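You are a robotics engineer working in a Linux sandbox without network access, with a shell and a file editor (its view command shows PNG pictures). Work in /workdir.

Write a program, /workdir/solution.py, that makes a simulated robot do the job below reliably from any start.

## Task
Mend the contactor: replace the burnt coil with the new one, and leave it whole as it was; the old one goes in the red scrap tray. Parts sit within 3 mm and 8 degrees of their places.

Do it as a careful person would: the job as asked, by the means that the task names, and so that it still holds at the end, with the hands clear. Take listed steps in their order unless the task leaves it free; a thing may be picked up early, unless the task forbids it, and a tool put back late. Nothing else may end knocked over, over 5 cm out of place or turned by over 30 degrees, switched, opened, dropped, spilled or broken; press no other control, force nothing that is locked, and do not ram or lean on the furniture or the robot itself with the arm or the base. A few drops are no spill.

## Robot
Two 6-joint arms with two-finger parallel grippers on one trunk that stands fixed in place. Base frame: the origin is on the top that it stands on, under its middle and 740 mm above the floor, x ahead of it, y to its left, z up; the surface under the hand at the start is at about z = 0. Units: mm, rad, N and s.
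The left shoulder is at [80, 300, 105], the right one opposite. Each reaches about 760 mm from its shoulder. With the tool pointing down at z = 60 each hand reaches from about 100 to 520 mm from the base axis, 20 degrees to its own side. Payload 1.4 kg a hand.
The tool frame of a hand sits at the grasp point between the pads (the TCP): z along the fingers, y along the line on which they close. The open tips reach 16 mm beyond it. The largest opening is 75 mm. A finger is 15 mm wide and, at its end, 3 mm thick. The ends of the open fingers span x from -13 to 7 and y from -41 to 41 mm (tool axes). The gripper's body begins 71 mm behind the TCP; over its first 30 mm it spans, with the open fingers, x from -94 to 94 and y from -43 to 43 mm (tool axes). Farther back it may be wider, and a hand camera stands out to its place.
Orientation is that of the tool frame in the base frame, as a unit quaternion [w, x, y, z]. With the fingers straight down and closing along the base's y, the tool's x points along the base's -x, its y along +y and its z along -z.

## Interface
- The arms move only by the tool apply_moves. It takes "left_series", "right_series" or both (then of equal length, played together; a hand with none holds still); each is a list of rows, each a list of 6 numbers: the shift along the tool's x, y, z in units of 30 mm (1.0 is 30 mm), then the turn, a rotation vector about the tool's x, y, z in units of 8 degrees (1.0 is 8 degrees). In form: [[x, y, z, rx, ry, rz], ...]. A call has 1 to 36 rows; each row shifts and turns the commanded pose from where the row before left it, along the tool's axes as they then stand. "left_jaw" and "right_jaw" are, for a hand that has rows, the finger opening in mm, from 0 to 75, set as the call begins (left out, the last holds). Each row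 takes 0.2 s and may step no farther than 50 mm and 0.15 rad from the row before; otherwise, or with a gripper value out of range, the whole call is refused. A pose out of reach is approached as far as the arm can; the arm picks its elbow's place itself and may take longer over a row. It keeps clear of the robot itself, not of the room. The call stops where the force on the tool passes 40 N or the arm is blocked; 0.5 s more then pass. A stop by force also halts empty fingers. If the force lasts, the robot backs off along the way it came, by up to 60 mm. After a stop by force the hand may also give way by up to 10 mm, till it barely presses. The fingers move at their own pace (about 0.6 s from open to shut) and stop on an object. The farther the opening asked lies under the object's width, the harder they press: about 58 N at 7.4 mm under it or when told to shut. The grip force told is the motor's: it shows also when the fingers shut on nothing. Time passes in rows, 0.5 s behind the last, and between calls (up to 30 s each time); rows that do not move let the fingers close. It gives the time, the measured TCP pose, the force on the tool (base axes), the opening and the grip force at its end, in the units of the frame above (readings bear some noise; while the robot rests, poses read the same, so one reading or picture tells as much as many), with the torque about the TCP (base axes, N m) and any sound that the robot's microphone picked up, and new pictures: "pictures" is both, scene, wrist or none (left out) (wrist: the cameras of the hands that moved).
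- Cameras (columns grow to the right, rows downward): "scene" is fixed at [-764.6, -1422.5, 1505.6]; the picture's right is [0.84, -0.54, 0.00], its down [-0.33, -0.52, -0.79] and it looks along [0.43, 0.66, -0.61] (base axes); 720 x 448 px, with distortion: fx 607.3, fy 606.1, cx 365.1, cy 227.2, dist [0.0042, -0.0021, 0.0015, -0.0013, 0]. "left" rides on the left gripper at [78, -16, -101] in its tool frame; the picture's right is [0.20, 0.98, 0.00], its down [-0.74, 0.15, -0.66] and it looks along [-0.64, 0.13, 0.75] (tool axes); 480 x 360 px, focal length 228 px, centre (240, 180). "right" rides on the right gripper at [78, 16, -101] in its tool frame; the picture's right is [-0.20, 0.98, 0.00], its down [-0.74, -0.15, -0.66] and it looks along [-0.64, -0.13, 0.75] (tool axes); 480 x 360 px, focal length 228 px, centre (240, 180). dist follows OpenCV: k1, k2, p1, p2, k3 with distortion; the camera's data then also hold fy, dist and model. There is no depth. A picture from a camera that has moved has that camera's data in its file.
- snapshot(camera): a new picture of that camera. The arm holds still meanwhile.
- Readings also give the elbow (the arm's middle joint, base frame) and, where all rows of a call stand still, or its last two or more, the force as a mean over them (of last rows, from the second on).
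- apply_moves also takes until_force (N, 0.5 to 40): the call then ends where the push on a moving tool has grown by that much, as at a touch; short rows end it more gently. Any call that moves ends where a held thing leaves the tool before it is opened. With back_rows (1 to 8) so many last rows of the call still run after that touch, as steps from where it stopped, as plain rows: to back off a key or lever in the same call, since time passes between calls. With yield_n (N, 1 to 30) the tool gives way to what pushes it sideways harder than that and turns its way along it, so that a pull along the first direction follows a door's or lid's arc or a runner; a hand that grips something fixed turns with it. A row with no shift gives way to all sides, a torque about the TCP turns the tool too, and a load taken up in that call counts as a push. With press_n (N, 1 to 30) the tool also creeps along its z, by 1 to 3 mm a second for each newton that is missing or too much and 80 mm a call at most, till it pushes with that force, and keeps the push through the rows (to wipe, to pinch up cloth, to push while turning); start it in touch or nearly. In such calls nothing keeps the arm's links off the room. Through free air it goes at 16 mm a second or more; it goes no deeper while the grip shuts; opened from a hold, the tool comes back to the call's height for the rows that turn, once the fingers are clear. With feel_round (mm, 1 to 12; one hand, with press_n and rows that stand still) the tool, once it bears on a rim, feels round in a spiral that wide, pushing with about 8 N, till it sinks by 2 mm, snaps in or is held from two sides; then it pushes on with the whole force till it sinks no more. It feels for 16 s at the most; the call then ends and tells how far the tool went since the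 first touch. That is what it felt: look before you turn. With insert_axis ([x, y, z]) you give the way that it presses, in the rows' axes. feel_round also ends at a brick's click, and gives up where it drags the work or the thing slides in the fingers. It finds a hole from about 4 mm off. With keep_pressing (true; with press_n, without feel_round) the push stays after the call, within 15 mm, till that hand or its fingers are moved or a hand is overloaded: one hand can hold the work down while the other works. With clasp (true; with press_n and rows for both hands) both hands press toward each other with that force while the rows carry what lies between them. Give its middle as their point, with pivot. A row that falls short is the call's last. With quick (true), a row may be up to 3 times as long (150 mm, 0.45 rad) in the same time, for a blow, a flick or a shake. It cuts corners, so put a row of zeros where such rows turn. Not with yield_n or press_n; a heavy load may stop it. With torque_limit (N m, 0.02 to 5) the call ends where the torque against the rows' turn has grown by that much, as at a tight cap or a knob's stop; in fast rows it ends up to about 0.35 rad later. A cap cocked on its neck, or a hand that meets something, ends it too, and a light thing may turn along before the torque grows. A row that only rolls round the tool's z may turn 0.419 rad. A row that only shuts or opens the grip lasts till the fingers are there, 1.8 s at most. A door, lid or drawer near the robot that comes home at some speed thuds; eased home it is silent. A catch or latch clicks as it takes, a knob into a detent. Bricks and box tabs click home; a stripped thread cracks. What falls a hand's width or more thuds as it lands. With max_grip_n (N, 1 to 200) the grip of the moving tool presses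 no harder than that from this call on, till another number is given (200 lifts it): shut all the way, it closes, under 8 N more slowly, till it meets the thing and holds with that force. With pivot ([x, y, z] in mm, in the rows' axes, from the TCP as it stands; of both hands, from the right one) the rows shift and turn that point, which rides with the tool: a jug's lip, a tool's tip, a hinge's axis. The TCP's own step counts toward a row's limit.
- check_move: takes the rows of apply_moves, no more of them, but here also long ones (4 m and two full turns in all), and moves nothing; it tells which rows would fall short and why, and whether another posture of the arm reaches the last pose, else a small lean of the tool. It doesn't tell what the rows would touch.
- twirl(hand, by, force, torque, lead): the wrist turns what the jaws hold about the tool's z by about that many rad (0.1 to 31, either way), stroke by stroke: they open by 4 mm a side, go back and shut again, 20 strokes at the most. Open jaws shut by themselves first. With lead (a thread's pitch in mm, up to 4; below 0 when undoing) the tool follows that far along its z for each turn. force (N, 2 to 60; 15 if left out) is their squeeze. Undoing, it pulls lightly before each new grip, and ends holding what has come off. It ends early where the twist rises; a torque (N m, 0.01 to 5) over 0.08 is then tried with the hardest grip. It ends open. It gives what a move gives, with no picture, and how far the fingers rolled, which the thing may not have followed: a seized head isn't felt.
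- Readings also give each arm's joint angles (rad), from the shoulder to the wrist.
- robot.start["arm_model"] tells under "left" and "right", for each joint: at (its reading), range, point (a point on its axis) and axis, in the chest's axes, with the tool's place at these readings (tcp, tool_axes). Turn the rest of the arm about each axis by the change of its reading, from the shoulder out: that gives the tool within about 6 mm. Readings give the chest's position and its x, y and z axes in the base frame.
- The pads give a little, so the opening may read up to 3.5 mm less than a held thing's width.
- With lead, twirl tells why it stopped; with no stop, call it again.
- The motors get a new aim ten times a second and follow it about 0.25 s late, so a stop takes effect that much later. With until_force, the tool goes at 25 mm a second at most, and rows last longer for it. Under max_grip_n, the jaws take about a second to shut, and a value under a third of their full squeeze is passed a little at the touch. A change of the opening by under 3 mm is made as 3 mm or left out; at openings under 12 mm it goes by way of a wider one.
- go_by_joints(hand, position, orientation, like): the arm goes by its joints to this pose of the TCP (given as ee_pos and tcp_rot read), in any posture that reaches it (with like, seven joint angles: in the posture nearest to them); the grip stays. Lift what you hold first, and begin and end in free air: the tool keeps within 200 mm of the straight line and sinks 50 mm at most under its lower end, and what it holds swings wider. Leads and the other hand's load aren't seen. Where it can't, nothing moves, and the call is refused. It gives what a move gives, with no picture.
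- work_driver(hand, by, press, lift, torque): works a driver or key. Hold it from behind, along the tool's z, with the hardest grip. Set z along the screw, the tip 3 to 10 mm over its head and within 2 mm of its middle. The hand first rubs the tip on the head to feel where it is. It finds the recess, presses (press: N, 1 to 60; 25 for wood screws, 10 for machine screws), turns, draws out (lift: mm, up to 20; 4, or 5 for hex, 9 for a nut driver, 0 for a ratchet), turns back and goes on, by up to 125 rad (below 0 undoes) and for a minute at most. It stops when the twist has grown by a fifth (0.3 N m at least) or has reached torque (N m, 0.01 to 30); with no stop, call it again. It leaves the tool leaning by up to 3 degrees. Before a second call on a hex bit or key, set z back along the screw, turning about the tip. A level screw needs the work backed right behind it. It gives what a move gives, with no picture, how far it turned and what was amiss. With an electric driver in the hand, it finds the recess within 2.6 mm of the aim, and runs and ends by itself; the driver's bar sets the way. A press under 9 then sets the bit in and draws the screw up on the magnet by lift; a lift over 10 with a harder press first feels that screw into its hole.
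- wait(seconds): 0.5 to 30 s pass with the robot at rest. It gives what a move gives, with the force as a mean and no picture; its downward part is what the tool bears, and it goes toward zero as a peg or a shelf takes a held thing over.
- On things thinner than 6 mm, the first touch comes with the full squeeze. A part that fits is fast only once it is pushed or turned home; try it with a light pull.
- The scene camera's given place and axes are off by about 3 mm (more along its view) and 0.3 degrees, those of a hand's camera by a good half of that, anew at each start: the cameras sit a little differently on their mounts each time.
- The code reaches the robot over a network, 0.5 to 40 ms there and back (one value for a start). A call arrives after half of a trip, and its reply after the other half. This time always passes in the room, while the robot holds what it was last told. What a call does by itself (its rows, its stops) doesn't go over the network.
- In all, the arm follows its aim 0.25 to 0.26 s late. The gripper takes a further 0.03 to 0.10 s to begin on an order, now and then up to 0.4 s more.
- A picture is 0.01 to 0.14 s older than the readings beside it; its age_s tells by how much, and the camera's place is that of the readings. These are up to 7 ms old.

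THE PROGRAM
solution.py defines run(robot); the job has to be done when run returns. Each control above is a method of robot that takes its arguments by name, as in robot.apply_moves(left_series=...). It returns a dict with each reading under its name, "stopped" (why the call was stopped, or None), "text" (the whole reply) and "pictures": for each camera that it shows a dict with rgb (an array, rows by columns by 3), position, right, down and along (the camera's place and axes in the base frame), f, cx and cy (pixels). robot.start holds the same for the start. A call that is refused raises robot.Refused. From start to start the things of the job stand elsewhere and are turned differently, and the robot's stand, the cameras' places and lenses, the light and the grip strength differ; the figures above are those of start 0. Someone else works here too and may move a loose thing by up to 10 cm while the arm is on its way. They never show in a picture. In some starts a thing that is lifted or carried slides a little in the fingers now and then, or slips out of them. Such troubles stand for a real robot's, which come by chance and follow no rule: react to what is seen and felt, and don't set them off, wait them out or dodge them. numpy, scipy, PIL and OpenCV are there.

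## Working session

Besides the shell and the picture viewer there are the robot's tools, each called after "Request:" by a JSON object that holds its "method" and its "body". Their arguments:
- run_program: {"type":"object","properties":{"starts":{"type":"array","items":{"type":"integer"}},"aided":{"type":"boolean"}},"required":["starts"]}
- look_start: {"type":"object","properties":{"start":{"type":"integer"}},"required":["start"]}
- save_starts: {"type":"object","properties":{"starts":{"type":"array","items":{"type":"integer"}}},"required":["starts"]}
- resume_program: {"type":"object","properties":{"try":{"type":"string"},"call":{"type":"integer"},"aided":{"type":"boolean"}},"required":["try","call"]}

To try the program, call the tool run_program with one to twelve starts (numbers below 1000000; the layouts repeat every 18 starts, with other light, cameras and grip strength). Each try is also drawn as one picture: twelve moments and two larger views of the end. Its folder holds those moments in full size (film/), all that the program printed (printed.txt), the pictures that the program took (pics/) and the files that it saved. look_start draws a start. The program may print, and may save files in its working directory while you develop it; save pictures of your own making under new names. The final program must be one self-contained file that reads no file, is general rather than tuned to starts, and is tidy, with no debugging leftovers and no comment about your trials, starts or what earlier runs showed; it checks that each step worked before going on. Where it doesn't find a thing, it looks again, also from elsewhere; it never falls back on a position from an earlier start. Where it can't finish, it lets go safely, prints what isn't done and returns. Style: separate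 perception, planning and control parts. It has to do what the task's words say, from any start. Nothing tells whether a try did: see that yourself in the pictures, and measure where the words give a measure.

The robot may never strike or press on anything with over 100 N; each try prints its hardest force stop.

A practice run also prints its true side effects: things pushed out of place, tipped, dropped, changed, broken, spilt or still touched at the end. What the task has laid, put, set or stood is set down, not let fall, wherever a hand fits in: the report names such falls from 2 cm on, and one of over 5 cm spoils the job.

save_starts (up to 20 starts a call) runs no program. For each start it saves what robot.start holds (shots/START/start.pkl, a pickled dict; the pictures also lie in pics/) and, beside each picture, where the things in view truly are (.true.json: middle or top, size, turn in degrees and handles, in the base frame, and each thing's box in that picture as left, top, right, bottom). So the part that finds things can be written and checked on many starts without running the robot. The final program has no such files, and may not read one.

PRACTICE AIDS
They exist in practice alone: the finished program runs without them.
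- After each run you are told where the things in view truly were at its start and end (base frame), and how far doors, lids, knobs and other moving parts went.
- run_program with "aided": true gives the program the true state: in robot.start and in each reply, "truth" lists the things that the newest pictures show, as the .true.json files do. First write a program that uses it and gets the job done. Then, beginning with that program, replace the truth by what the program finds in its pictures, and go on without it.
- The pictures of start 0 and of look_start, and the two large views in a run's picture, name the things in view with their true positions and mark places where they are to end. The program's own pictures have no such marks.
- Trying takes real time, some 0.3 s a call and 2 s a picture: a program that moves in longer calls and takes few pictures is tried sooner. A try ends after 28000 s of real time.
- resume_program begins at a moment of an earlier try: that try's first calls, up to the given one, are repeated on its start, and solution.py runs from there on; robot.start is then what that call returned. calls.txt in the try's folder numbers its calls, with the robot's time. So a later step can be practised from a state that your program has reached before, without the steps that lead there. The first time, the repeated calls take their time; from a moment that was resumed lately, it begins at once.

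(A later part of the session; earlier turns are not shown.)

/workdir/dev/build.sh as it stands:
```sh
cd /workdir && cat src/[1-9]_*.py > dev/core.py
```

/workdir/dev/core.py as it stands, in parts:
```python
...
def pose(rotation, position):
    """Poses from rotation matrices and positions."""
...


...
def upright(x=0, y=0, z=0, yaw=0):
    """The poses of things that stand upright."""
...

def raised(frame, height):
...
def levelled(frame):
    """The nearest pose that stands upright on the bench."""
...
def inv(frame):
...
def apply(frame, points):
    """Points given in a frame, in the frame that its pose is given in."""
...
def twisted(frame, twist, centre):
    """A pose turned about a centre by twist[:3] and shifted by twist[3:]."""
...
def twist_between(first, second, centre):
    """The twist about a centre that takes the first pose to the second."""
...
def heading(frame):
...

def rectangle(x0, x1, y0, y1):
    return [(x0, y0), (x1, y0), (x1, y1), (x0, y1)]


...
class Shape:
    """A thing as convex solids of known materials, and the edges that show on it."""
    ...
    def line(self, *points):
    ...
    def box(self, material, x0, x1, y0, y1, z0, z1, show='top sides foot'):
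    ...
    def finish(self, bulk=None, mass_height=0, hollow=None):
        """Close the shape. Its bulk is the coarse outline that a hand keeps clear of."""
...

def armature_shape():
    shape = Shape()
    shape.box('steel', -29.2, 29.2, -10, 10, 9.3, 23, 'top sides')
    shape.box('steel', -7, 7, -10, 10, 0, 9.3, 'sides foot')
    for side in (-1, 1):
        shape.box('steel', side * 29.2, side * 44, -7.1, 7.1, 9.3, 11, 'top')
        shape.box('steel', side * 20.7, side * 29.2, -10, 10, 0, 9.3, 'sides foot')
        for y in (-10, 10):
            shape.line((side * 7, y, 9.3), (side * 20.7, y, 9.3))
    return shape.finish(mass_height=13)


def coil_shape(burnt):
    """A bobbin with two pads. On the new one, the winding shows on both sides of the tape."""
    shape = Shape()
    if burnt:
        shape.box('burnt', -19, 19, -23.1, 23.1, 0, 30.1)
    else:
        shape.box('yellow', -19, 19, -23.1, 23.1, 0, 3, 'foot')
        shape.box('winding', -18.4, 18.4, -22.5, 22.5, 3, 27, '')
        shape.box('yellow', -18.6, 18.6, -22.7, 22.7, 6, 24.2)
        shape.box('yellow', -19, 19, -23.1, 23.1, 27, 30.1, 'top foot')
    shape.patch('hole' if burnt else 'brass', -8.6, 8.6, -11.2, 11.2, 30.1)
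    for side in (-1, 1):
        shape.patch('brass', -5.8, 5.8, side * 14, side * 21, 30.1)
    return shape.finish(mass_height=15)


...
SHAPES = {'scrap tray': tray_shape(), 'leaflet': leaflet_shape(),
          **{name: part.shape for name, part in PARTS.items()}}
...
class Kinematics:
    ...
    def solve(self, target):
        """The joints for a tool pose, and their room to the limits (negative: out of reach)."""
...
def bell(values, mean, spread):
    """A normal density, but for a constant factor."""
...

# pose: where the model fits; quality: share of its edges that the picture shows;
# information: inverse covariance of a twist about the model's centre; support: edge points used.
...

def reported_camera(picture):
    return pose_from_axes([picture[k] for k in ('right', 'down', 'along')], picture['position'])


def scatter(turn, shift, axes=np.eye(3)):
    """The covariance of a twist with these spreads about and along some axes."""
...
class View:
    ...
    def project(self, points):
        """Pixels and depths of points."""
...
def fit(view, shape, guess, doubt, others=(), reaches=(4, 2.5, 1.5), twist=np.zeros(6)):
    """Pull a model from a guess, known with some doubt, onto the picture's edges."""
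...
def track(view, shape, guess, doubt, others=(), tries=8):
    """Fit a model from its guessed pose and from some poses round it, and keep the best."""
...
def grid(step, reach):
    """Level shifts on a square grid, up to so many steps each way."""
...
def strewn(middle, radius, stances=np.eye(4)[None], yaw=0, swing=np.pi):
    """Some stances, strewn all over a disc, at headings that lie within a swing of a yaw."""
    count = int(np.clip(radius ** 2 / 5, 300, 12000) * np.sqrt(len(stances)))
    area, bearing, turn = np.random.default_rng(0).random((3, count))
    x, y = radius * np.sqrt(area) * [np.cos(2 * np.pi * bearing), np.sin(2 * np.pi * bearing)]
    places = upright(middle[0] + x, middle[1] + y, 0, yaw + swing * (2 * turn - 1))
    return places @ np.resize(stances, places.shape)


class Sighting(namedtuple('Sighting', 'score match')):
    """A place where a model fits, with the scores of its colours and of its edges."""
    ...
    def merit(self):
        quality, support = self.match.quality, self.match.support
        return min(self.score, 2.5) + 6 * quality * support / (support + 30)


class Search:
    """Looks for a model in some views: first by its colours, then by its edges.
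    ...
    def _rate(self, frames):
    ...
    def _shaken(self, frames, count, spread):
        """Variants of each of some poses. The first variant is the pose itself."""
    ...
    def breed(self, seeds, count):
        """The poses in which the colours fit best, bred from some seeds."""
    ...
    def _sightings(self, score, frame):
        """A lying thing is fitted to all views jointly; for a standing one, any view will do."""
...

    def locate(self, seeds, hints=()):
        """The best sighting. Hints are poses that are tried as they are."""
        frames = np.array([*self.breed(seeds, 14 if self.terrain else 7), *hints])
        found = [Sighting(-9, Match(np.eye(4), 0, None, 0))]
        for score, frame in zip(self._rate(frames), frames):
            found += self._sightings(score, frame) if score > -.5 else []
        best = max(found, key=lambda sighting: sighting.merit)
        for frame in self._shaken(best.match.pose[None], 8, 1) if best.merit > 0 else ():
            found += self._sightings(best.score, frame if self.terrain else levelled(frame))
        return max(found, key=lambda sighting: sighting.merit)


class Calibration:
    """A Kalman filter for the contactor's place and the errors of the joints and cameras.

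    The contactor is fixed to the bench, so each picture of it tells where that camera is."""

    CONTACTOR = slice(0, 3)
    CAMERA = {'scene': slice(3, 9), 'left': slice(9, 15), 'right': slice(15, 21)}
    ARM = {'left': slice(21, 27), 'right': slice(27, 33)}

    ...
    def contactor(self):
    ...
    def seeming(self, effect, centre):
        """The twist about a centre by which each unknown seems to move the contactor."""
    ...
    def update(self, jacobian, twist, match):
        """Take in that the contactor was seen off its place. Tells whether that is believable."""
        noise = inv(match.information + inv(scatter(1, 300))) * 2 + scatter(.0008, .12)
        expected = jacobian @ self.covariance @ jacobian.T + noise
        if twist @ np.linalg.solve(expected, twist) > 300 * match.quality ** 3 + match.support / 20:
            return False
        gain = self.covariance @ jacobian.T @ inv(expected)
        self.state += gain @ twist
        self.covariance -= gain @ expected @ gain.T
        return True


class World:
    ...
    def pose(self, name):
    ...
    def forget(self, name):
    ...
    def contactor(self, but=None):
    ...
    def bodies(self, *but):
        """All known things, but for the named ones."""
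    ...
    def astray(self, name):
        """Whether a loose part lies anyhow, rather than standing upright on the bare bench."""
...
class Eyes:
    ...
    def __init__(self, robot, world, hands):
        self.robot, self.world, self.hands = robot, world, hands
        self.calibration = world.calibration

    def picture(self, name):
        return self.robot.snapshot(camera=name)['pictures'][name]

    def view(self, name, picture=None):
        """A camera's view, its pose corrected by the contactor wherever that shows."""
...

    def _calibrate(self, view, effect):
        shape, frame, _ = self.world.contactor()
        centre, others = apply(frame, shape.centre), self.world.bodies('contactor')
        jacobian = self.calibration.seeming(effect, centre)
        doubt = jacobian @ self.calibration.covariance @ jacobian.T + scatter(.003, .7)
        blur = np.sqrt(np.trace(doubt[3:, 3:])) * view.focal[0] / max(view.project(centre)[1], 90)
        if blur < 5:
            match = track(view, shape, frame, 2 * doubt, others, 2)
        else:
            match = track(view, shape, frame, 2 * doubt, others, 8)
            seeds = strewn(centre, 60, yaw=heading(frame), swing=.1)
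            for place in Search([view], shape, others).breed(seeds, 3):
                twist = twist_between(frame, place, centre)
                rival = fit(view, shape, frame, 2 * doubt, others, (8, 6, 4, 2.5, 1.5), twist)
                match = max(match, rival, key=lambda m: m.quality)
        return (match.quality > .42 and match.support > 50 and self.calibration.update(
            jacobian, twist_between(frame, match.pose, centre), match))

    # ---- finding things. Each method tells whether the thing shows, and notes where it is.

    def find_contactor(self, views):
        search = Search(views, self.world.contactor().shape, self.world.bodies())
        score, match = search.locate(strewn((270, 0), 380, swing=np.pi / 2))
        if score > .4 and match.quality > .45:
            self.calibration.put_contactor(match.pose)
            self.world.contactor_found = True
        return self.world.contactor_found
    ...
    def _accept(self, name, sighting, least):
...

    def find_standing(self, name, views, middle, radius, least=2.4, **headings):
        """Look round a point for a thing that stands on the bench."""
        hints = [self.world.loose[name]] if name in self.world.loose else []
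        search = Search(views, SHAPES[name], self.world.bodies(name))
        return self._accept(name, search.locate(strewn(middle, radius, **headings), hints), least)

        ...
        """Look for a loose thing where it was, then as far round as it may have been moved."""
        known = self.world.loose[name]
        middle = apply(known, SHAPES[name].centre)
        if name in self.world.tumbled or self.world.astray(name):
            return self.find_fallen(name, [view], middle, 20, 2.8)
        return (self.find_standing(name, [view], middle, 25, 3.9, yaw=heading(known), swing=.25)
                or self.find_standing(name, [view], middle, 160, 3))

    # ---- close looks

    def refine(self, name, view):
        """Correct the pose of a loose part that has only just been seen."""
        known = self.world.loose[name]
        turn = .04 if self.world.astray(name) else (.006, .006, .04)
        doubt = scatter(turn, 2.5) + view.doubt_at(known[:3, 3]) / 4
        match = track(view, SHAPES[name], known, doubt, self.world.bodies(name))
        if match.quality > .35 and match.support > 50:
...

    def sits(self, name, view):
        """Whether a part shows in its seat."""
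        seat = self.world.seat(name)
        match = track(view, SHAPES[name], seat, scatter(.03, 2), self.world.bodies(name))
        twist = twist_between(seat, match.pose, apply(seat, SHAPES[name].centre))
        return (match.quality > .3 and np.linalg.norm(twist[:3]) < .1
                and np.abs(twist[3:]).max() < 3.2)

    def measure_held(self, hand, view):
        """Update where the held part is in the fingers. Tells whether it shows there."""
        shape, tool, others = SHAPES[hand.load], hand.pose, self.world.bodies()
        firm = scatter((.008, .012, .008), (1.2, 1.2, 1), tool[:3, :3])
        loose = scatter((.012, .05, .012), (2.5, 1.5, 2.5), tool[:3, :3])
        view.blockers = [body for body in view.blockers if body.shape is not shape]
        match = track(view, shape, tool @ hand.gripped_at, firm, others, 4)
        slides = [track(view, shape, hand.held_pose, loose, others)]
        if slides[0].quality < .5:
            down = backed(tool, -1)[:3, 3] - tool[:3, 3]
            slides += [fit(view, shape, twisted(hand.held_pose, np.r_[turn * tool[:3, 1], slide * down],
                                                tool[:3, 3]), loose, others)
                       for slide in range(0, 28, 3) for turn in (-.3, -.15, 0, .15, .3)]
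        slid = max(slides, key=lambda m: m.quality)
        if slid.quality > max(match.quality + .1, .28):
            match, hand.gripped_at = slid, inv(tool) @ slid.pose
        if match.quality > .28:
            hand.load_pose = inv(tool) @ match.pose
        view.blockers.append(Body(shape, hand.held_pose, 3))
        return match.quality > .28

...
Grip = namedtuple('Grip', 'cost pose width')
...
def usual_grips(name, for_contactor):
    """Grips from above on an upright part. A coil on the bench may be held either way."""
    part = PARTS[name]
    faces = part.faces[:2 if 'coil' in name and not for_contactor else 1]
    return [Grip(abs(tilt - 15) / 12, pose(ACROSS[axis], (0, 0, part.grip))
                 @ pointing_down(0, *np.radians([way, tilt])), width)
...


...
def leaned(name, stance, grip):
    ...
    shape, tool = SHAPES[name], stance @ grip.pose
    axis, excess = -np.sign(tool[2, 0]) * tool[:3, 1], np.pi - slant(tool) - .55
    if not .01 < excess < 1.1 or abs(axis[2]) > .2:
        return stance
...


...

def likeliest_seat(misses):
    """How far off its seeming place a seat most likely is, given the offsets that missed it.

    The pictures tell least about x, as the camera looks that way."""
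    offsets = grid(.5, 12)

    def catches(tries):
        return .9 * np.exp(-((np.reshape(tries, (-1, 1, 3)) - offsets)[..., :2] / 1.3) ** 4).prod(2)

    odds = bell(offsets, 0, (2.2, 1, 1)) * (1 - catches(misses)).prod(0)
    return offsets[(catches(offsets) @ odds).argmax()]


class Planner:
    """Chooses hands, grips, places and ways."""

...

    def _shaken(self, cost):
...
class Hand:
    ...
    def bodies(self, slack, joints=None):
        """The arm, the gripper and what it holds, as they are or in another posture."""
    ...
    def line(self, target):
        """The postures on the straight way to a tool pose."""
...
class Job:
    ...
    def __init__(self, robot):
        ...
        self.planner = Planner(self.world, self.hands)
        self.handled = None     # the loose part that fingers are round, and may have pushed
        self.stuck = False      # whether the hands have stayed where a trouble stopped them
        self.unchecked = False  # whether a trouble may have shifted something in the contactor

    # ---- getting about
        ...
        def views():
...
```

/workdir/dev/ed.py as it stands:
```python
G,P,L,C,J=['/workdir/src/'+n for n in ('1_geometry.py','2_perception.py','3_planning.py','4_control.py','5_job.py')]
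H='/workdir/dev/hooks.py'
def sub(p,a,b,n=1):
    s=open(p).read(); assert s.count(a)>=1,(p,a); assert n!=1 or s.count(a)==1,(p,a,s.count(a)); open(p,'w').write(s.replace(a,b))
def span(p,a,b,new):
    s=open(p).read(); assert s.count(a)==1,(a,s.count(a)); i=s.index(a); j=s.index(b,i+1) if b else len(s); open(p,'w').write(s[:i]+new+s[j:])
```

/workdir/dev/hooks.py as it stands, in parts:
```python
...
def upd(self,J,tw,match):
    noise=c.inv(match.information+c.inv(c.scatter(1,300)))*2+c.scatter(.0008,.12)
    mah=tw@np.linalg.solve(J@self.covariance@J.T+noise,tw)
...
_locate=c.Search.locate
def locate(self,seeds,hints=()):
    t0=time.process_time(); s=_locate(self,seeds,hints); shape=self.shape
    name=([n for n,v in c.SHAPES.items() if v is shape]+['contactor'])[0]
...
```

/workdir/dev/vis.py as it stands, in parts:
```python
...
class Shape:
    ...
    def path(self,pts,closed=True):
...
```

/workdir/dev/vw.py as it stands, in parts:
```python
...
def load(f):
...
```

```bash
cd /workdir/dev && cat > t2.py <<'EOF'
from ed import *
# armature
span(G,"def armature_shape():","def coil_shape(",'''def armature_shape():
    shape = Shape()
    shape.box('steel', -29.2, 29.2, -9.85, 9.85, 9.3, 22.5, 'top sides')
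    shape.box('steel', -7, 7, -9.85, 9.85, 0, 9.3, 'sides foot')
    for side in (-1, 1):
        shape.box('steel', side * 29.2, side * 44, -7.1, 7.1, 9.3, 11.2, 'top')
        shape.box('steel', side * 20.7, side * 29.2, -9.85, 9.85, 0, 9.3, 'sides foot')
        for y in (-9.85, 9.85):
            shape.line((side * 7, y, 9.3), (side * 20.7, y, 9.3))
    return shape.finish(mass_height=13)


''')
# anchoring
span(P,"    def _calibrate(self, view, effect):","    # ---- finding things.",'''    def _calibrate(self, view, effect):
        body, others = self.world.contactor(), self.world.bodies('contactor')
        centre = apply(body.pose, body.shape.centre)
        jacobian = self.calibration.seeming(effect, centre)
        doubt = jacobian @ self.calibration.covariance @ jacobian.T + scatter(.003, .7)
        match = recognise(view, body.shape, body.pose, 2 * doubt, others)
        return (match.quality > .48 and match.support > 50 and self.calibration.update(
            jacobian, twist_between(body.pose, match.pose, centre), match))

''')
sub(P,"class Calibration:",'''def recognise(view, shape, guess, doubt, others):
    """Fit a standing model from a guess. Unless that fits well, look all round it for a better fit."""
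    centre = apply(guess, shape.centre)
    match = track(view, shape, guess, doubt, others, 2)
    blur = np.sqrt(np.trace(doubt[3:, 3:])) * view.focal[0] / max(view.project(centre)[1], 90)
    if match.quality > .7 and blur < 7:
        return match
    doubt = doubt + scatter(.015, 5)
    rivals = [track(view, shape, guess, doubt, others)]
    for place in Search([view], shape, others).breed(strewn(centre, 60, yaw=heading(guess), swing=.1), 4):
        rivals.append(fit(view, shape, place, doubt, others, (10, 7, 4, 2.5, 1.5)))
    rival = max(rivals, key=Match.proof)
    return rival if rival.proof() > match.proof() + .03 else match


class Calibration:''')
span(P,"# pose: where the model fits; quality","def reported_camera",'''
class Match(namedtuple('Match', 'pose quality information support')):
    """Where a model fits, the share of its edges that the picture shows there, the inverse
    covariance of a twist about its centre, and the number of edge points that were used."""

    def proof(self):
        """The quality, which counts the less the fewer points bear it out."""
        return self.quality * self.support / (self.support + 30)


''')
sub(P,'''        quality, support = self.match.quality, self.match.support
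        return min(self.score, 2.5) + 6 * quality * support / (support + 30)''','''        return min(self.score, 2.5) + 6 * self.match.proof()''')
sub(P,"count = int(np.clip(radius ** 2 / 5, 300, 12000) * np.sqrt(len(stances)))","count = int(np.clip(radius ** 2 / 5, 300 + 300 * swing, 12000) * np.sqrt(len(stances)))")
EOF
python t2.py && sh build.sh && cat > anchortest.py <<'EOF'
"""anchortest.py seed count: perturb the camera of well anchored views beyond the claimed doubt"""
import sys,glob,time; sys.path.insert(0,'/workdir/dev')
import numpy as np, core as c, vw
np.set_printoptions(precision=1,suppress=True,linewidth=200)
seed,count=map(int,sys.argv[1:3]); rng=np.random.default_rng(seed); size=float(sys.argv[3]) if len(sys.argv)>3 else 1
fs=[f for f in sorted(glob.glob('/workdir/runs/023_*/vw/*.pkl')) if 'scene' not in f]; rng.shuffle(fs)
res=[]
for f in fs:
    v,w,hs,tr=vw.load(f)
    if not v.anchored: continue
    shape,frame,_=w.contactor(); others=w.bodies('contactor'); ctr=c.apply(frame,shape.centre)
    m0=c.fit(v,shape,frame,c.scatter(.003,.7),others)
    if m0.quality<.62: continue
    tw=size*np.r_[rng.normal(size=3)*.015,rng.normal(size=3)*10]
    guess=c.twisted(m0.pose,tw,ctr); t0=time.process_time()
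    m=c.recognise(v,shape,guess,2*c.scatter(.006,2),others)
    e=np.linalg.norm(c.twist_between(m0.pose,m.pose,ctr)[3:]); acc=m.quality>.48 and m.support>50
    kind='ok' if acc and e<3 else 'WRONG' if acc else 'none'; res.append(kind)
    if kind!='ok': print(f[14:],kind,f'e {e:.0f} q {m.quality:.2f}/{m0.quality:.2f} n {m.support:.0f}/{m0.support:.0f}',tw[3:],[h[2] for h in hs.values()],f'{time.process_time()-t0:.1f}s',flush=True)
    if len(res)==count: break
print({k:res.count(k) for k in set(res)})
EOF
export OMP_NUM_THREADS=1 OPENBLAS_NUM_THREADS=1; python anchortest.py 0 120
```

```text
023_start5/vw/194_right.pkl WRONG e 5 q 0.73/0.76 n 114/110 [ -6.9  13.3 -12.5] [None, 'cover'] 0.9s
023_start0/vw/288_right.pkl none e 16 q 0.48/0.70 n 445/450 [-15.2 -15.7   0.5] [None, 'new coil'] 0.5s
023_start0/vw/330_right.pkl WRONG e 5 q 0.64/0.68 n 441/428 [-0.6 -5.5  3.1] [None, 'new coil'] 0.6s
023_start15/vw/188_right.pkl WRONG e 43 q 0.91/0.88 n 129/192 [14.   2.9  1.1] [None, 'cover'] 0.4s
023_start0/vw/160_right.pkl WRONG e 5 q 0.58/0.67 n 446/448 [-10.   13.    1.5] [None, 'new coil'] 0.5s
023_start3/vw/176_left.pkl WRONG e 6 q 0.63/0.82 n 401/391 [-13.   12.7   4.8] ['armature', None] 0.5s
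023_start8/vw/230_right.pkl WRONG e 8 q 0.87/0.79 n 128/111 [ 4.8  1.5 -6.4] [None, 'cover'] 0.3s
023_start8/vw/228_right.pkl WRONG e 7 q 0.89/0.80 n 127/111 [8.3 5.5 9.2] [None, 'cover'] 0.4s
023_start3/vw/062_left.pkl WRONG e 6 q 0.60/0.82 n 446/443 [-2.7 11.9 -3.5] [None, None] 0.5s
023_start0/vw/201_right.pkl WRONG e 16 q 0.50/0.70 n 438/448 [-14.5   7.5  -4. ] [None, 'new coil'] 0.5s
023_start8/vw/281_right.pkl WRONG e 3 q 0.70/0.74 n 124/120 [-18.1  17.4  12.7] [None, 'cover'] 0.4s
023_start4/vw/177_left.pkl WRONG e 4 q 0.75/0.74 n 237/241 [  3.5 -23.6  10.1] [None, None] 0.4s
023_start8/vw/267_right.pkl WRONG e 3 q 0.82/0.75 n 118/120 [  5.6 -10.4  24.7] [None, 'cover'] 0.4s
023_start3/vw/076_left.pkl WRONG e 4 q 0.72/0.65 n 66/66 [14.2 -1.8 -3.7] [None, None] 0.2s
023_start3/vw/114_left.pkl WRONG e 6 q 0.62/0.81 n 399/408 [-10.8  -5.  -10.4] ['new coil', None] 0.5s
023_start0/vw/096_right.pkl WRONG e 3 q 0.62/0.64 n 151/150 [-0.  -7.1  4.3] [None, None] 0.3s
023_start3/vw/092_right.pkl WRONG e 14 q 0.74/0.81 n 93/74 [  1.8  11.9 -12.7] [None, 'burnt coil'] 0.0s
023_start3/vw/151_left.pkl WRONG e 6 q 0.59/0.80 n 406/415 [ 0.4 -8.9  8. ] ['armature', None] 0.5s
023_start15/vw/009_right.pkl WRONG e 10 q 0.50/0.83 n 390/430 [-0.5 12.  -1.2] [None, None] 1.2s
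023_start14/vw/206_right.pkl WRONG e 59 q 0.59/0.75 n 298/433 [ -1.5 -12.2  -9.6] [None, 'armature'] 0.5s
023_start3/vw/156_left.pkl WRONG e 6 q 0.64/0.84 n 401/389 [-5.6  7.9 -0. ] ['armature', None] 0.5s
023_start8/vw/261_right.pkl WRONG e 3 q 0.77/0.81 n 118/111 [-17.5  10.4 -10.7] [None, 'cover'] 0.4s
023_start15/vw/156_right.pkl WRONG e 6 q 0.69/0.86 n 396/394 [ 11.2   7.6 -15.8] [None, 'contact carrier'] 0.5s
023_start5/vw/155_right.pkl WRONG e 4 q 0.58/0.67 n 339/344 [ 24.9   4.6 -10.4] [None, None] 0.4s
023_start3/vw/256_left.pkl WRONG e 5 q 0.66/0.76 n 384/373 [ -4.6 -15.8  -2.5] ['contact carrier', None] 0.5s
023_start0/vw/396_left.pkl WRONG e 6 q 0.61/0.77 n 406/419 [-7.7  4.  -3.3] ['armature', None] 0.5s
023_start14/vw/210_right.pkl WRONG e 59 q 0.67/0.78 n 297/445 [ -1.5 -14.2  18.8] [None, 'armature'] 0.6s
023_start8/vw/217_right.pkl WRONG e 3 q 0.83/0.79 n 114/112 [-14.9   3.6  -3.1] [None, 'cover'] 0.3s
023_start3/vw/043_left.pkl WRONG e 13 q 0.66/0.76 n 335/390 [-9.1  3.8  1.7] [None, None] 0.5s
023_start15/vw/184_right.pkl WRONG e 41 q 0.77/0.78 n 132/193 [-21.7  13.8 -12.9] [None, 'cover'] 0.4s
023_start0/vw/276_right.pkl WRONG e 15 q 0.52/0.70 n 449/452 [  4.8 -10.5   3.7] [None, 'new coil'] 0.6s
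023_start0/vw/189_right.pkl WRONG e 16 q 0.51/0.70 n 433/446 [4.9 9.4 2.2] [None, 'new coil'] 0.5s
023_start8/vw/346_right.pkl WRONG e 5 q 0.88/0.77 n 172/154 [ 5.5  9.9 16.3] [None, 'cover'] 0.4s
023_start0/vw/256_right.pkl WRONG e 11 q 0.55/0.73 n 459/467 [ 8.8  9.6 -4.4] [None, 'new coil'] 0.7s
023_start8/vw/301_right.pkl WRONG e 4 q 0.85/0.83 n 140/116 [ 6.  -0.1  2.8] [None, 'cover'] 0.4s
023_start4/vw/009_left.pkl WRONG e 15 q 0.62/0.86 n 227/254 [ 6.8  7.6 16.4] [None, None] 0.6s
023_start13/vw/207_left.pkl WRONG e 8 q 0.73/0.84 n 191/167 [-11.1  -4.6  -9.6] ['cover', None] 0.5s
023_start3/vw/246_left.pkl WRONG e 4 q 0.64/0.83 n 378/357 [ 8.6 -0.3  1.7] ['contact carrier', None] 0.6s
023_start8/vw/295_right.pkl WRONG e 3 q 0.80/0.80 n 119/122 [  3.1   2.7 -11.7] [None, 'cover'] 0.0s
023_start17/vw/248_right.pkl WRONG e 41 q 0.74/0.78 n 110/113 [ -3.6 -12.7 -15.3] [None, 'cover'] 0.4s
023_start6/vw/166_left.pkl WRONG e 7 q 0.72/0.85 n 321/300 [ -8.    2.8 -13.3] ['contact carrier', None] 0.5s
023_start0/vw/138_right.pkl WRONG e 4 q 0.55/0.70 n 478/455 [11.2  2.2 13.7] [None, 'new coil'] 0.6s
023_start8/vw/329_right.pkl WRONG e 6 q 0.73/0.73 n 147/168 [ -7.5  -3.7 -13.5] [None, 'cover'] 0.4s
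023_start8/vw/211_right.pkl WRONG e 31 q 0.65/0.85 n 68/79 [-9.5  5.3 15.2] [None, 'cover'] 0.3s
023_start8/vw/176_right.pkl WRONG e 6 q 0.67/0.82 n 381/364 [ -0.5  -4.7 -17.5] [None, 'contact carrier'] 0.5s
023_start8/vw/327_right.pkl WRONG e 10 q 0.80/0.73 n 123/168 [6.7 8.2 7.2] [None, 'cover'] 0.4s
{'none': 1, 'ok': 74, 'WRONG': 45}
```

```bash
cd /workdir/dev && cat > t2.py <<'EOF'
from ed import *
span(P,"def recognise(","class Calibration:",'''def recognise(view, shape, guess, doubt, others):
    """Fit a standing model from a guess. Unless that is sure, search all round for a better fit."""
    centre, wide = apply(guess, shape.centre), doubt + scatter(.02, 8)
    best = track(view, shape, guess, doubt, others, 2)
    blur = np.sqrt(np.trace(doubt[3:, 3:])) * view.focal[0] / max(view.project(centre)[1], 90)
    if best.quality > .7 and blur < 5:
        return best

    def merit(match):
        twist = twist_between(guess, match.pose, centre)
        return match.quality - .004 * twist @ np.linalg.solve(wide, twist)

    seeds = strewn(centre, 45, yaw=heading(guess), swing=.1)
    starts = [guess, *Search([view], shape, others).breed(seeds, 4)]
    rival = max((fit(view, shape, start, wide, others, (10, 7, 4, 2.5, 1.5)) for start in starts), key=merit)
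    rival = max(best, rival, key=merit)
    for _ in range(4):
        last = rival
        for shift in np.r_[np.eye(3), -np.eye(3), [[2.5, 0, 0], [-2.5, 0, 0]]] * 5:
            rival = max(rival, fit(view, shape, last.pose @ upright(*shift), wide, others), key=merit)
        if merit(rival) < merit(last) + .02:
            break
    return rival if merit(rival) > merit(best) + .03 else best


''')
EOF
python t2.py && sh build.sh; export OMP_NUM_THREADS=1 OPENBLAS_NUM_THREADS=1; python anchortest.py 0 120 > /tmp/a0.txt & python anchortest.py 1 120 .3 > /tmp/a1.txt; wait; cat /tmp/a0.txt /tmp/a1.txt
```

```text
023_start8/vw/252_right.pkl WRONG e 8 q 0.90/0.75 n 142/118 [-5.4 13.6  5.5] [None, 'cover'] 0.5s
023_start8/vw/230_right.pkl WRONG e 9 q 0.89/0.79 n 126/111 [ 4.8  1.5 -6.4] [None, 'cover'] 0.4s
023_start8/vw/228_right.pkl WRONG e 8 q 0.91/0.80 n 127/111 [8.3 5.5 9.2] [None, 'cover'] 0.6s
023_start8/vw/281_right.pkl WRONG e 8 q 0.88/0.74 n 144/120 [-18.1  17.4  12.7] [None, 'cover'] 0.4s
023_start8/vw/267_right.pkl WRONG e 33 q 0.91/0.75 n 104/120 [  5.6 -10.4  24.7] [None, 'cover'] 0.7s
023_start3/vw/076_left.pkl WRONG e 11 q 0.76/0.65 n 66/66 [14.2 -1.8 -3.7] [None, None] 0.3s
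023_start0/vw/096_right.pkl WRONG e 3 q 0.62/0.64 n 151/150 [-0.  -7.1  4.3] [None, None] 0.4s
023_start3/vw/092_right.pkl WRONG e 14 q 0.74/0.81 n 93/74 [  1.8  11.9 -12.7] [None, 'burnt coil'] 0.0s
023_start8/vw/261_right.pkl WRONG e 29 q 0.90/0.81 n 103/111 [-17.5  10.4 -10.7] [None, 'cover'] 0.7s
023_start8/vw/217_right.pkl WRONG e 8 q 0.90/0.79 n 132/112 [-14.9   3.6  -3.1] [None, 'cover'] 0.7s
023_start15/vw/184_right.pkl WRONG e 42 q 0.90/0.78 n 131/193 [-21.7  13.8 -12.9] [None, 'cover'] 0.5s
023_start17/vw/242_right.pkl WRONG e 5 q 0.76/0.74 n 153/140 [10.5 17.2 15.9] [None, 'cover'] 0.6s
023_start8/vw/346_right.pkl WRONG e 5 q 0.89/0.77 n 176/154 [ 5.5  9.9 16.3] [None, 'cover'] 0.5s
023_start8/vw/301_right.pkl WRONG e 5 q 0.89/0.83 n 136/116 [ 6.  -0.1  2.8] [None, 'cover'] 0.5s
023_start8/vw/295_right.pkl WRONG e 6 q 0.90/0.80 n 142/122 [  3.1   2.7 -11.7] [None, 'cover'] 0.6s
023_start8/vw/329_right.pkl WRONG e 6 q 0.86/0.73 n 147/168 [ -7.5  -3.7 -13.5] [None, 'cover'] 0.5s
023_start8/vw/211_right.pkl WRONG e 8 q 0.93/0.85 n 75/79 [-9.5  5.3 15.2] [None, 'cover'] 0.5s
023_start8/vw/327_right.pkl WRONG e 5 q 0.86/0.73 n 152/168 [6.7 8.2 7.2] [None, 'cover'] 0.5s
{'WRONG': 18, 'ok': 102}
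023_start15/vw/184_right.pkl WRONG e 7 q 0.80/0.78 n 161/193 [ 8.2  5.5 -0.6] [None, 'cover'] 1.1s
023_start8/vw/209_right.pkl WRONG e 17 q 0.95/0.84 n 65/78 [-1.4  2.5 -8.2] [None, 'cover'] 0.4s
023_start5/vw/190_right.pkl WRONG e 4 q 0.79/0.75 n 69/79 [-1.7 -1.6 -1.9] [None, 'cover'] 0.5s
023_start8/vw/215_right.pkl WRONG e 8 q 0.90/0.78 n 130/111 [5.1 4.7 0.8] [None, 'cover'] 0.5s
023_start8/vw/211_right.pkl WRONG e 7 q 0.92/0.85 n 73/79 [2.3 0.6 5. ] [None, 'cover'] 0.4s
023_start8/vw/335_right.pkl WRONG e 5 q 0.84/0.74 n 148/169 [ 0.9 -0.1 -0.6] [None, 'cover'] 0.6s
023_start8/vw/295_right.pkl WRONG e 6 q 0.90/0.80 n 142/122 [ 2.3 -4.2 -0. ] [None, 'cover'] 0.7s
023_start8/vw/287_right.pkl WRONG e 8 q 0.89/0.75 n 143/120 [-0.6 -1.1 -1. ] [None, 'cover'] 0.6s
023_start8/vw/213_right.pkl WRONG e 7 q 0.87/0.75 n 139/114 [ 2.1 -4.3 -5.8] [None, 'cover'] 0.6s
023_start10/vw/096_right.pkl WRONG e 5 q 0.72/0.66 n 87/89 [ 2.5 -0.7 -2.5] [None, 'burnt coil'] 0.4s
023_start10/vw/109_left.pkl WRONG e 3 q 0.73/0.73 n 109/108 [-1.6  1.1  1.9] [None, None] 0.4s
023_start8/vw/358_right.pkl WRONG e 6 q 0.84/0.71 n 152/172 [0.3 2.3 0.3] [None, 'cover'] 0.5s
023_start10/vw/199_left.pkl WRONG e 4 q 0.95/0.94 n 102/101 [-1.4  2.6  3.3] ['cover', None] 0.4s
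023_start15/vw/178_right.pkl WRONG e 12 q 0.92/0.86 n 69/92 [ 3.5  7.5 -5.5] [None, 'cover'] 0.4s
023_start8/vw/285_right.pkl WRONG e 7 q 0.88/0.74 n 147/120 [-4.2 -3.4  1.5] [None, 'cover'] 0.5s
023_start8/vw/217_right.pkl WRONG e 8 q 0.91/0.79 n 133/112 [-1.8 -2.1 -1.4] [None, 'cover'] 0.4s
023_start4/vw/005_left.pkl WRONG e 4 q 0.68/0.62 n 136/139 [-4.  -5.   2.2] [None, None] 0.5s
023_start8/vw/234_right.pkl WRONG e 8 q 0.90/0.80 n 126/111 [ 3.3  0.1 -0.1] [None, 'cover'] 0.6s
023_start8/vw/299_right.pkl WRONG e 7 q 0.90/0.74 n 136/119 [-4.8  0.5  3.7] [None, 'cover'] 0.6s
023_start8/vw/224_right.pkl WRONG e 8 q 0.90/0.79 n 126/112 [-0.3  0.1 -1. ] [None, 'cover'] 0.4s
023_start8/vw/279_right.pkl WRONG e 8 q 0.88/0.74 n 144/120 [-7.7 -0.1  1.4] [None, 'cover'] 0.5s
023_start8/vw/305_right.pkl WRONG e 5 q 0.89/0.76 n 126/116 [ 3.1 -1.4  4.4] [None, 'cover'] 0.4s
{'WRONG': 22, 'ok': 98}
```

```bash
cd /workdir/dev && cat > t2.py <<'EOF'
from ed import *
span(P,"def recognise(","class Calibration:",'''def recognise(view, shape, guess, doubt, others):
    """Fit a standing model from a guess. Unless that is sure, search all round for a better fit."""
    centre, wide = apply(guess, shape.centre), doubt + scatter(.02, 8)
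    best = track(view, shape, guess, doubt, others, 2)
    blur = np.sqrt(np.trace(doubt[3:, 3:])) * view.focal[0] / max(view.project(centre)[1], 90)
    if best.quality > .7 and blur < 5:
        return best

    def merit(match):
        twist = twist_between(guess, match.pose, centre)
        near, far = (twist @ np.linalg.solve(spread, twist) for spread in (doubt, wide))
        return (match.quality - .4) * match.support - min(near, 8) - far

    seeds = strewn(centre, 45, yaw=heading(guess), swing=.1)
    for start in [guess, *Search([view], shape, others).breed(seeds, 4)]:
        best = max(best, fit(view, shape, start, wide, others, (10, 7, 4, 2.5, 1.5)), key=merit)
    for _ in range(4):
        last = best
        for shift in np.r_[5 * np.eye(3), -5 * np.eye(3), [(12, 0, 0), (-12, 0, 0)]]:
            best = max(best, fit(view, shape, last.pose @ upright(*shift), wide, others), key=merit)
        if best.quality < last.quality + .02:
            break
    return best


''')
EOF
python t2.py && sh build.sh; export OMP_NUM_THREADS=1 OPENBLAS_NUM_THREADS=1; python anchortest.py 0 160 > /tmp/a0.txt & python anchortest.py 1 200 .3 > /tmp/a1.txt; wait; cat /tmp/a0.txt /tmp/a1.txt | grep -v "start8.*cover"
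```

```text
023_start4/vw/177_left.pkl WRONG e 3 q 0.76/0.74 n 248/241 [  3.5 -23.6  10.1] [None, None] 0.6s
023_start3/vw/076_left.pkl WRONG e 6 q 0.73/0.65 n 66/66 [14.2 -1.8 -3.7] [None, None] 0.4s
023_start0/vw/096_right.pkl WRONG e 3 q 0.62/0.64 n 151/150 [-0.  -7.1  4.3] [None, None] 0.5s
023_start3/vw/092_right.pkl WRONG e 14 q 0.74/0.81 n 93/74 [  1.8  11.9 -12.7] [None, 'burnt coil'] 0.0s
023_start15/vw/184_right.pkl WRONG e 42 q 0.90/0.78 n 131/193 [-21.7  13.8 -12.9] [None, 'cover'] 0.6s
023_start17/vw/242_right.pkl WRONG e 5 q 0.75/0.74 n 148/140 [10.5 17.2 15.9] [None, 'cover'] 0.7s
023_start6/vw/201_left.pkl WRONG e 9 q 0.88/0.94 n 116/108 [-3.9 16.3 -3.1] ['cover', None] 0.8s
023_start6/vw/051_left.pkl WRONG e 6 q 0.65/0.67 n 329/327 [ -0.2 -14.7  -4. ] ['contact carrier', None] 0.8s
023_start13/vw/005_right.pkl WRONG e 4 q 0.67/0.63 n 214/215 [ -2.9  -8.2 -12.5] [None, None] 0.7s
{'ok': 133, 'WRONG': 27}
023_start10/vw/109_left.pkl WRONG e 5 q 0.74/0.73 n 110/108 [-1.6  1.1  1.9] [None, None] 0.5s
023_start10/vw/199_left.pkl WRONG e 4 q 0.95/0.94 n 102/101 [-1.4  2.6  3.3] ['cover', None] 0.5s
023_start4/vw/005_left.pkl WRONG e 5 q 0.68/0.62 n 135/139 [-4.  -5.   2.2] [None, None] 0.6s
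023_start13/vw/199_left.pkl WRONG e 9 q 0.86/0.92 n 118/108 [-7.3 -3.   3.7] ['cover', None] 0.6s
{'ok': 174, 'WRONG': 26}
```

```bash
cd /workdir/dev && cat > t2.py <<'EOF'
from ed import *
sub(P,"noise = inv(match.information + inv(scatter(1, 300))) * 2 + scatter(.0008, .12)","noise = inv(match.information + inv(scatter(1, 300))) * 1.3 / match.quality ** 3\n        noise += scatter(.0008, .12)")
sub(H,"noise=c.inv(match.information+c.inv(c.scatter(1,300)))*2+","noise=c.inv(match.information+c.inv(c.scatter(1,300)))*1.3/match.quality**3+")
sub(G,"def rectangle(",'''def lie_alike(first, second):
    """Whether two poses have the same side up, for a thing that looks the same turned half round."""
    return max(first[2, :3] @ (second[2, :3] * (way, way, 1)) for way in (-1, 1)) > .95


def rectangle(''')
span(P,"    def locate(self, seeds, hints=()):","def recognise(",'''    def locate(self, seeds, hints=(), known=None):
        """The best sighting. Hints are poses that are tried as they are, and so is the known pose,
        whose side up gets the benefit of the doubt."""
        def merit(sighting):
            return sighting.merit + .4 * (known is not None and lie_alike(known, sighting.match.pose))

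        frames = np.array([*self.breed(seeds, 14 if self.terrain else 7), *hints,
                           *([] if known is None else [known])])
        found = [Sighting(-9, Match(np.eye(4), 0, None, 0))]
        for score, frame in zip(self._rate(frames), frames):
            found += self._sightings(score, frame) if score > -.5 else []
        best = max(found, key=merit)
        for frame in self._shaken(best.match.pose[None], 8, 1) if best.merit > 0 else ():
            found += self._sightings(best.score, frame if self.terrain else levelled(frame))
        return max(found, key=merit)


''')
span(P,"    def find_standing(","    # ---- close looks",'''    def find_standing(self, name, views, middle, *radii, least=2.4):
        """Look within some distances of a point for a thing that stands on the bench."""
        search, known = Search(views, SHAPES[name], self.world.bodies(name)), self.world.loose.get(name)
        found = [search.locate(strewn(middle, radius), known=known) for radius in radii]
        return self._accept(name, max(found, key=lambda sighting: sighting.merit), least)

    def find_fallen(self, name, views, middle, radius, least=3.4):
        """Look round a point for a part that may lie any way up, also on or in other things."""
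        world, shape, hints = self.world, SHAPES[name], []
        if np.linalg.norm((world.seat(name)[:3, 3] - middle)[:2]) < radius + 10:
            hints = [raised(world.seat(name), height) for height in (0, 7, 14, 25)]
        stances = [stance for stance in shape.stances if stance[2, :2].sum() >= 0]
        leaflet = [world.body(thing) for thing in {'leaflet'} & set(world.loose)]
        ground = [body._replace(slack=0) for body in world.bodies(name, 'leaflet')]
        search, seeds = Search(views, shape, leaflet, ground), strewn(middle, radius, np.array(stances))
        if not self._accept(name, search.locate(seeds, hints, world.loose.get(name)), least):
            return False
        self.witnesses[name] = views[-2:]
        return True

    def find_again(self, name, view):
        """Look for a loose thing where it was, and as far round as it may have been moved."""
        middle = apply(self.world.loose[name], SHAPES[name].centre)
        if name not in self.world.tumbled and not self.world.astray(name):
            return self.find_standing(name, [view], middle, 25, 160, least=3)
        earlier = self.witnesses.pop(name, [])
        return (earlier and self.find_fallen(name, [*earlier, view], middle, 20)
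                or self.find_fallen(name, [view], middle, 20, 2.8))

''')
sub(P,'''        self.calibration = world.calibration

    def picture''','''        self.calibration = world.calibration
        self.witnesses = {}   # for a part that has fallen, the last views of it where it lies now

    def picture''')
span(P,"    def sits(self","    def measure_held",'''    def sits(self, name, view):
        """Whether a part shows in its seat. A picture tells least along the line of sight."""
        seat, shape = self.world.seat(name), SHAPES[name]
        match = track(view, shape, seat, scatter(.03, 2), self.world.bodies(name))
        centre = apply(seat, shape.centre)
        turn, shift = np.split(twist_between(seat, match.pose, centre), 2)
        sight = (centre - view.eye) / np.linalg.norm(centre - view.eye)
        return (match.quality > .3 and np.linalg.norm(turn) < .1
                and np.linalg.norm(shift - .5 * (shift @ sight) * sight) < 3.3)

''')
sub(J,'''        self.handled = None
        self.world.forget(name)
''','''        self.handled = None
        self.world.forget(name)
        self.eyes.witnesses.pop(name, None)
''')
# planning
sub(L,"if not .01 < excess < 1.1","if not .15 < excess < 1.1")
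sub(L,"return [Grip(abs(tilt - 15) / 12, pose","best = 5 if name == 'cover' else 15   # the tilt from which the camera sees past the part\n    return [Grip(abs(tilt - best) / 12, pose")
span(L,"def likeliest_seat(","class Planner:",'''def likeliest_seat(misses):
    """How far off its seeming place a seat most likely is, given the offsets that missed it.

    The pictures tell least about x, as the camera looks that way."""
    offsets = grid(.5, 12)

    def catches(tries):
        return .8 * np.exp(-((np.reshape(tries, (-1, 1, 3)) - offsets)[..., :2] / 1.15) ** 4).prod(2)

    odds = bell(offsets, 0, (1, .6, 1)) + .3 * bell(offsets, 0, (3.5, 1.2, 1))
    return offsets[(catches(offsets) @ (odds * (1 - catches(misses)).prod(0))).argmax()]


''')
sub(H,"def locate(self,seeds,hints=()):","def locate(self,seeds,hints=(),known=None):")
sub(H,"s=_locate(self,seeds,hints)","s=_locate(self,seeds,hints,known)")
EOF
python t2.py && sh build.sh; export OMP_NUM_THREADS=1 OPENBLAS_NUM_THREADS=1; python - <<'EOF'
import sys; sys.path.insert(0,'/workdir/dev')
import numpy as np, core as c
m=[]
for i in range(14):
    o=c.likeliest_seat(m); m.append(o); print(o[:2],end=' ')
EOF
python cover_test.py 1 40 > /tmp/c1.txt & python cover_test.py 2 40 > /tmp/c2.txt; wait; cat /tmp/c1.txt /tmp/c2.txt | cut -c1-170
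```

```text
[0. 0.] [0.5 0. ] [-1.5  0. ] [1.5 0. ] [-1.  0.] [0.5 1. ] [ 0.5 -1. ] [2.5 0. ] [-3.  0.] [-1. -1.] [-1.  1.] [4. 0.] [-4.5  0. ] [ 2. -1.] start15 contact carrier contactor [ 194.  -107.1   17.7] up [-0.1 -0.8  0.6] yaw 173 ['18rw68'] 5s
start14 armature contactor [248.5 -51.2  82.4] up [-0.5  0.8  0.1] yaw 45 ['50rw23', '27rw58'] 2s
start2 contact carrier contactor [273.5 120.6  34.3] up [-0.   0.6 -0.8] yaw -84 ['36lw20', '13rw36'] 4s
start7 cover contactor [ 194.8 -128.   160.7] up [ 0.1  0.8 -0.5] yaw -154 ['36rw58', '11lw58'] 5s
start7 contact carrier bench [ 210.3 -157.6    0. ] up [-0. -0.  1.] yaw 10 [] 0s
start16 new coil contactor [137.4 -88.6  62. ] up [-0.4 -0.8  0.5] yaw -9 ['10lw46'] 3s
start7 armature bench [349.1 133.6   9.9] up [ 0. -1. -0.] yaw -6 ['23lw58'] 0s
start11 burnt coil scrap tray [ 133.3 -488.1   35.6] up [-0.6 -0.   0.8] yaw -6 ['18rw38'] 3s
start9 burnt coil scrap tray [ 311.7 -197.    -0.3] up [-0. -0.  1.] yaw -64 ['13rw46'] 1s
start7 armature bench [289.8 110.3  44.5] up [ 0.9  0.2 -0.5] yaw -141 ['NONE'] 1s
start7 burnt coil scrap tray [ 174.9 -229.5   30.2] up [ 0.  0. -1.] yaw -130 ['55lw46', '21lw46'] 1s
start14 cover contactor [ 255.9 -189.3  104.8] up [ 0.4  0.6 -0.7] yaw 145 ['32rw58', '13lw58'] 3s
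start1 cover contactor [359.3  24.9 167.4] up [ 0.6 -0.3 -0.7] yaw 81 ['31lw58', '11lw58'] 3s
start14 armature contactor [307.8 -49.3  88. ] up [ 0.1 -0.6 -0.8] yaw 16 ['62rw58', '32lw58'] 1s
start7 armature contactor [209.1 -65.2  78.8] up [ 0.  -0.8 -0.6] yaw -174 ['60lw58', '28lw58'] 1s
start11 armature contactor [ 241.2 -153.8   18.4] up [-0.   1.   0.1] yaw 152 ['21lw58'] 0s
start2 cover contactor [276.1  79.2 168. ] up [ 0.7 -0.1 -0.7] yaw 12 ['35rw58', '11lw58'] 3s
start9 armature contactor [300.1  22.5  60.8] up [ 0.  -0.4  0.9] yaw -171 ['10rw20'] 1s
start15 contact carrier bench [165.8 -45.9  25.4] up [-0.7 -0.   0.7] yaw -15 ['18lw36'] 1s
start16 cover scrap tray [ 230.7 -245.7   90.8] up [-0.2  0.  -1. ] yaw 79 ['37rw58', '11lw58'] 4s
start1 new coil contactor [337.7  42.2  94.1] up [-0.4 -0.1 -0.9] yaw -79 ['32lw46', '11lw46'] 3s
start1 burnt coil contactor [315.5 -21.   31.6] up [-0.  1.  0.] yaw -112 ['15rw38'] 1s
start1 armature contactor [274.3   9.4  76.1] up [ 0.5 -0.4 -0.8] yaw -9 ['53lw58', '20lw58'] 1s
start11 armature contactor [ 141.2 -216.4   72.5] up [-0.   1.   0.2] yaw 144 ['21lw58'] 0s
start1 cover contactor [295.   46.2 190.8] up [-0.6  0.  -0.8] yaw 73 ['42lw58', '41lw58', '41lw58', '41lw58', '41lw58', 'LOOP'] 11s
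start11 cover contactor [ 316.3 -183.4   81.3] up [ 0.2  1.  -0.1] yaw -84 ['21rw44'] 0s
start11 armature contactor [ 174.3 -239.2   81.2] up [-0.1 -0.5 -0.9] yaw 2 ['55lw58', '20lw58'] 1s
start11 cover contactor [ 201.  -249.1   81.6] up [-0.1  0.8 -0.5] yaw -11 ['NONE'] 0s
start4 cover contactor [274.  -82.  131.3] up [ 0.3 -0.9  0.2] yaw 160 ['44rw44', '17lw44'] 0s
start17 new coil contactor [152.6 -51.6  46.3] up [ 0.  -0.5 -0.8] yaw -129 ['36lw38', '15lw38'] 2s
start14 cover contactor [ 343.4 -196.3   29.1] up [ 0.  1. -0.] yaw -44 ['16rw44'] 0s
start17 new coil contactor [225.8 -68.4  79.3] up [-0.9  0.2 -0.3] yaw 104 ['15rw46'] 1s
start1 cover contactor [305.4  95.8 103.8] up [-0.4 -0.5  0.8] yaw 170 ['16lw58'] 5s
start9 cover contactor [222.3  83.5 155.3] up [-0.5 -0.8 -0.4] yaw -117 ['35lw58', '13lw58'] 2s
start1 burnt coil contactor [298.8  29.2  61.6] up [0.2 0.3 0.9] yaw -177 ['14lw46'] 3s
start7 contact carrier contactor [ 228.1 -124.5    8.5] up [0.2 0.1 1. ] yaw 57 ['12rw36'] 5s
start9 contact carrier contactor [327.7  41.2 104.4] up [-0.  -0.5 -0.9] yaw -175 ['38lw36', '32lw36', '32lw36', '32lw36', '32lw36', 'LOOP'] 7s
start17 armature bench [214.7 209.8   9.9] up [ 0. -1. -0.] yaw -59 ['66lw58', '31lw58'] 1s
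start15 armature contactor [ 252.9 -227.5   56.2] up [0.  0.7 0.7] yaw -148 ['19rw58'] 0s
start7 burnt coil contactor [ 229.  -110.4   43.7] up [ 0.7  0.  -0.8] yaw 109 ['45rw46', '21lw46'] 2s
start2 armature contactor [308.5   3.5  22.5] up [ 0. -0. -1.] yaw 63 ['52rw58', '22lw58'] 1s
start7 contact carrier contactor [ 194.3 -126.1   32.9] up [ 0.2 -0.8 -0.5] yaw 95 ['25rw68'] 1s
start7 burnt coil bench [ 180.2 -207.8   23.1] up [-0. -1.  0.] yaw 83 ['28rw38'] 1s
start11 cover contactor [ 204.9 -148.6  114.9] up [-0.5 -0.1  0.9] yaw -95 ['11rw58'] 2s
start2 armature bench [270.7 -35.2   9.9] up [-0. -1. -0.] yaw -93 ['30rw58'] 0s
start2 new coil contactor [313.6 114.2  97.5] up [ 0.3  0.1 -1. ] yaw 74 ['34lw38', '12lw38'] 6s
start9 armature contactor [289.2 113.5  21.9] up [ 0.2 -1.  -0.2] yaw -38 ['23lw58'] 0s
start16 cover contactor [203.3   5.6  91. ] up [-0.8  0.  -0.5] yaw 98 ['16rw58'] 1s
start1 armature contactor [359.6 129.8  18.2] up [ 0.  -1.   0.2] yaw -148 ['40lw23', '19lw58'] 1s
start1 armature contactor [315.6  -1.3  45.4] up [ 0.6  0.2 -0.8] yaw 56 ['58rw58', '21lw58'] 1s
start17 cover contactor [251.5 -79.1 141.3] up [-0.9  0.2  0.4] yaw -118 ['12rw58'] 2s
start2 burnt coil contactor [353.6 104.2  84.7] up [-0.   0.1 -1. ] yaw 132 ['38rw38', '14rw38'] 3s
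start7 armature bench [288.4  95.5   7.9] up [-0.2 -0.3  0.9] yaw -69 ['12lw20'] 0s
start9 contact carrier contactor [291.3  84.6  46.6] up [ 0.2  0.9 -0.5] yaw -169 ['18lw68'] 1s
start15 contact carrier contactor [ 278.1 -185.1   65.1] up [0.3 0.9 0.2] yaw -55 ['18rw68'] 1s
start9 contact carrier contactor [299.5  30.9  99.3] up [ 0.1 -0.5 -0.9] yaw 179 ['41lw36', '13rw36'] 3s
start2 contact carrier contactor [394.   87.8  59.4] up [-0.  -0.6  0.8] yaw -177 ['13rw36'] 2s
start15 cover scrap tray [ 279.2 -421.6   29.8] up [ 0.3 -0.5  0.8] yaw -81 ['18rw44'] 2s
start4 contact carrier contactor [ 281.  -170.3   26.5] up [-0.  1.  0.] yaw -153 ['22rw68'] 1s
start17 armature bench [162.4  32.9   9.9] up [ 0.  1. -0.] yaw -157 ['29lw58'] 0s
start11 armature contactor [ 205.4 -192.5   70.9] up [-0.  1.  0.] yaw -51 ['44lw23', '20lw58'] 1s
start17 burnt coil contactor [236.8 -86.2  60.2] up [-0.5  0.8  0.5] yaw 129 ['20rw38'] 1s
start4 new coil contactor [ 277.2 -108.7   87.9] up [0.7 0.7 0.1] yaw 99 ['13rw38'] 1s
start0 cover contactor [246.1  92.1 153.5] up [-0.3 -0.9  0. ] yaw -93 ['NONE'] 0s
start14 burnt coil contactor [235.9 -61.8  31.8] up [-1.   0.  -0.1] yaw -45 ['18lw46'] 1s
start17 new coil contactor [217.  -97.4  89.5] up [-0.3 -0.1 -0.9] yaw -28 ['34rw46', '16lw46'] 2s
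start4 contact carrier contactor [238.1 -30.8  36.9] up [ 0.3 -0.7 -0.6] yaw -68 ['44lw20', '23lw68'] 3s
```

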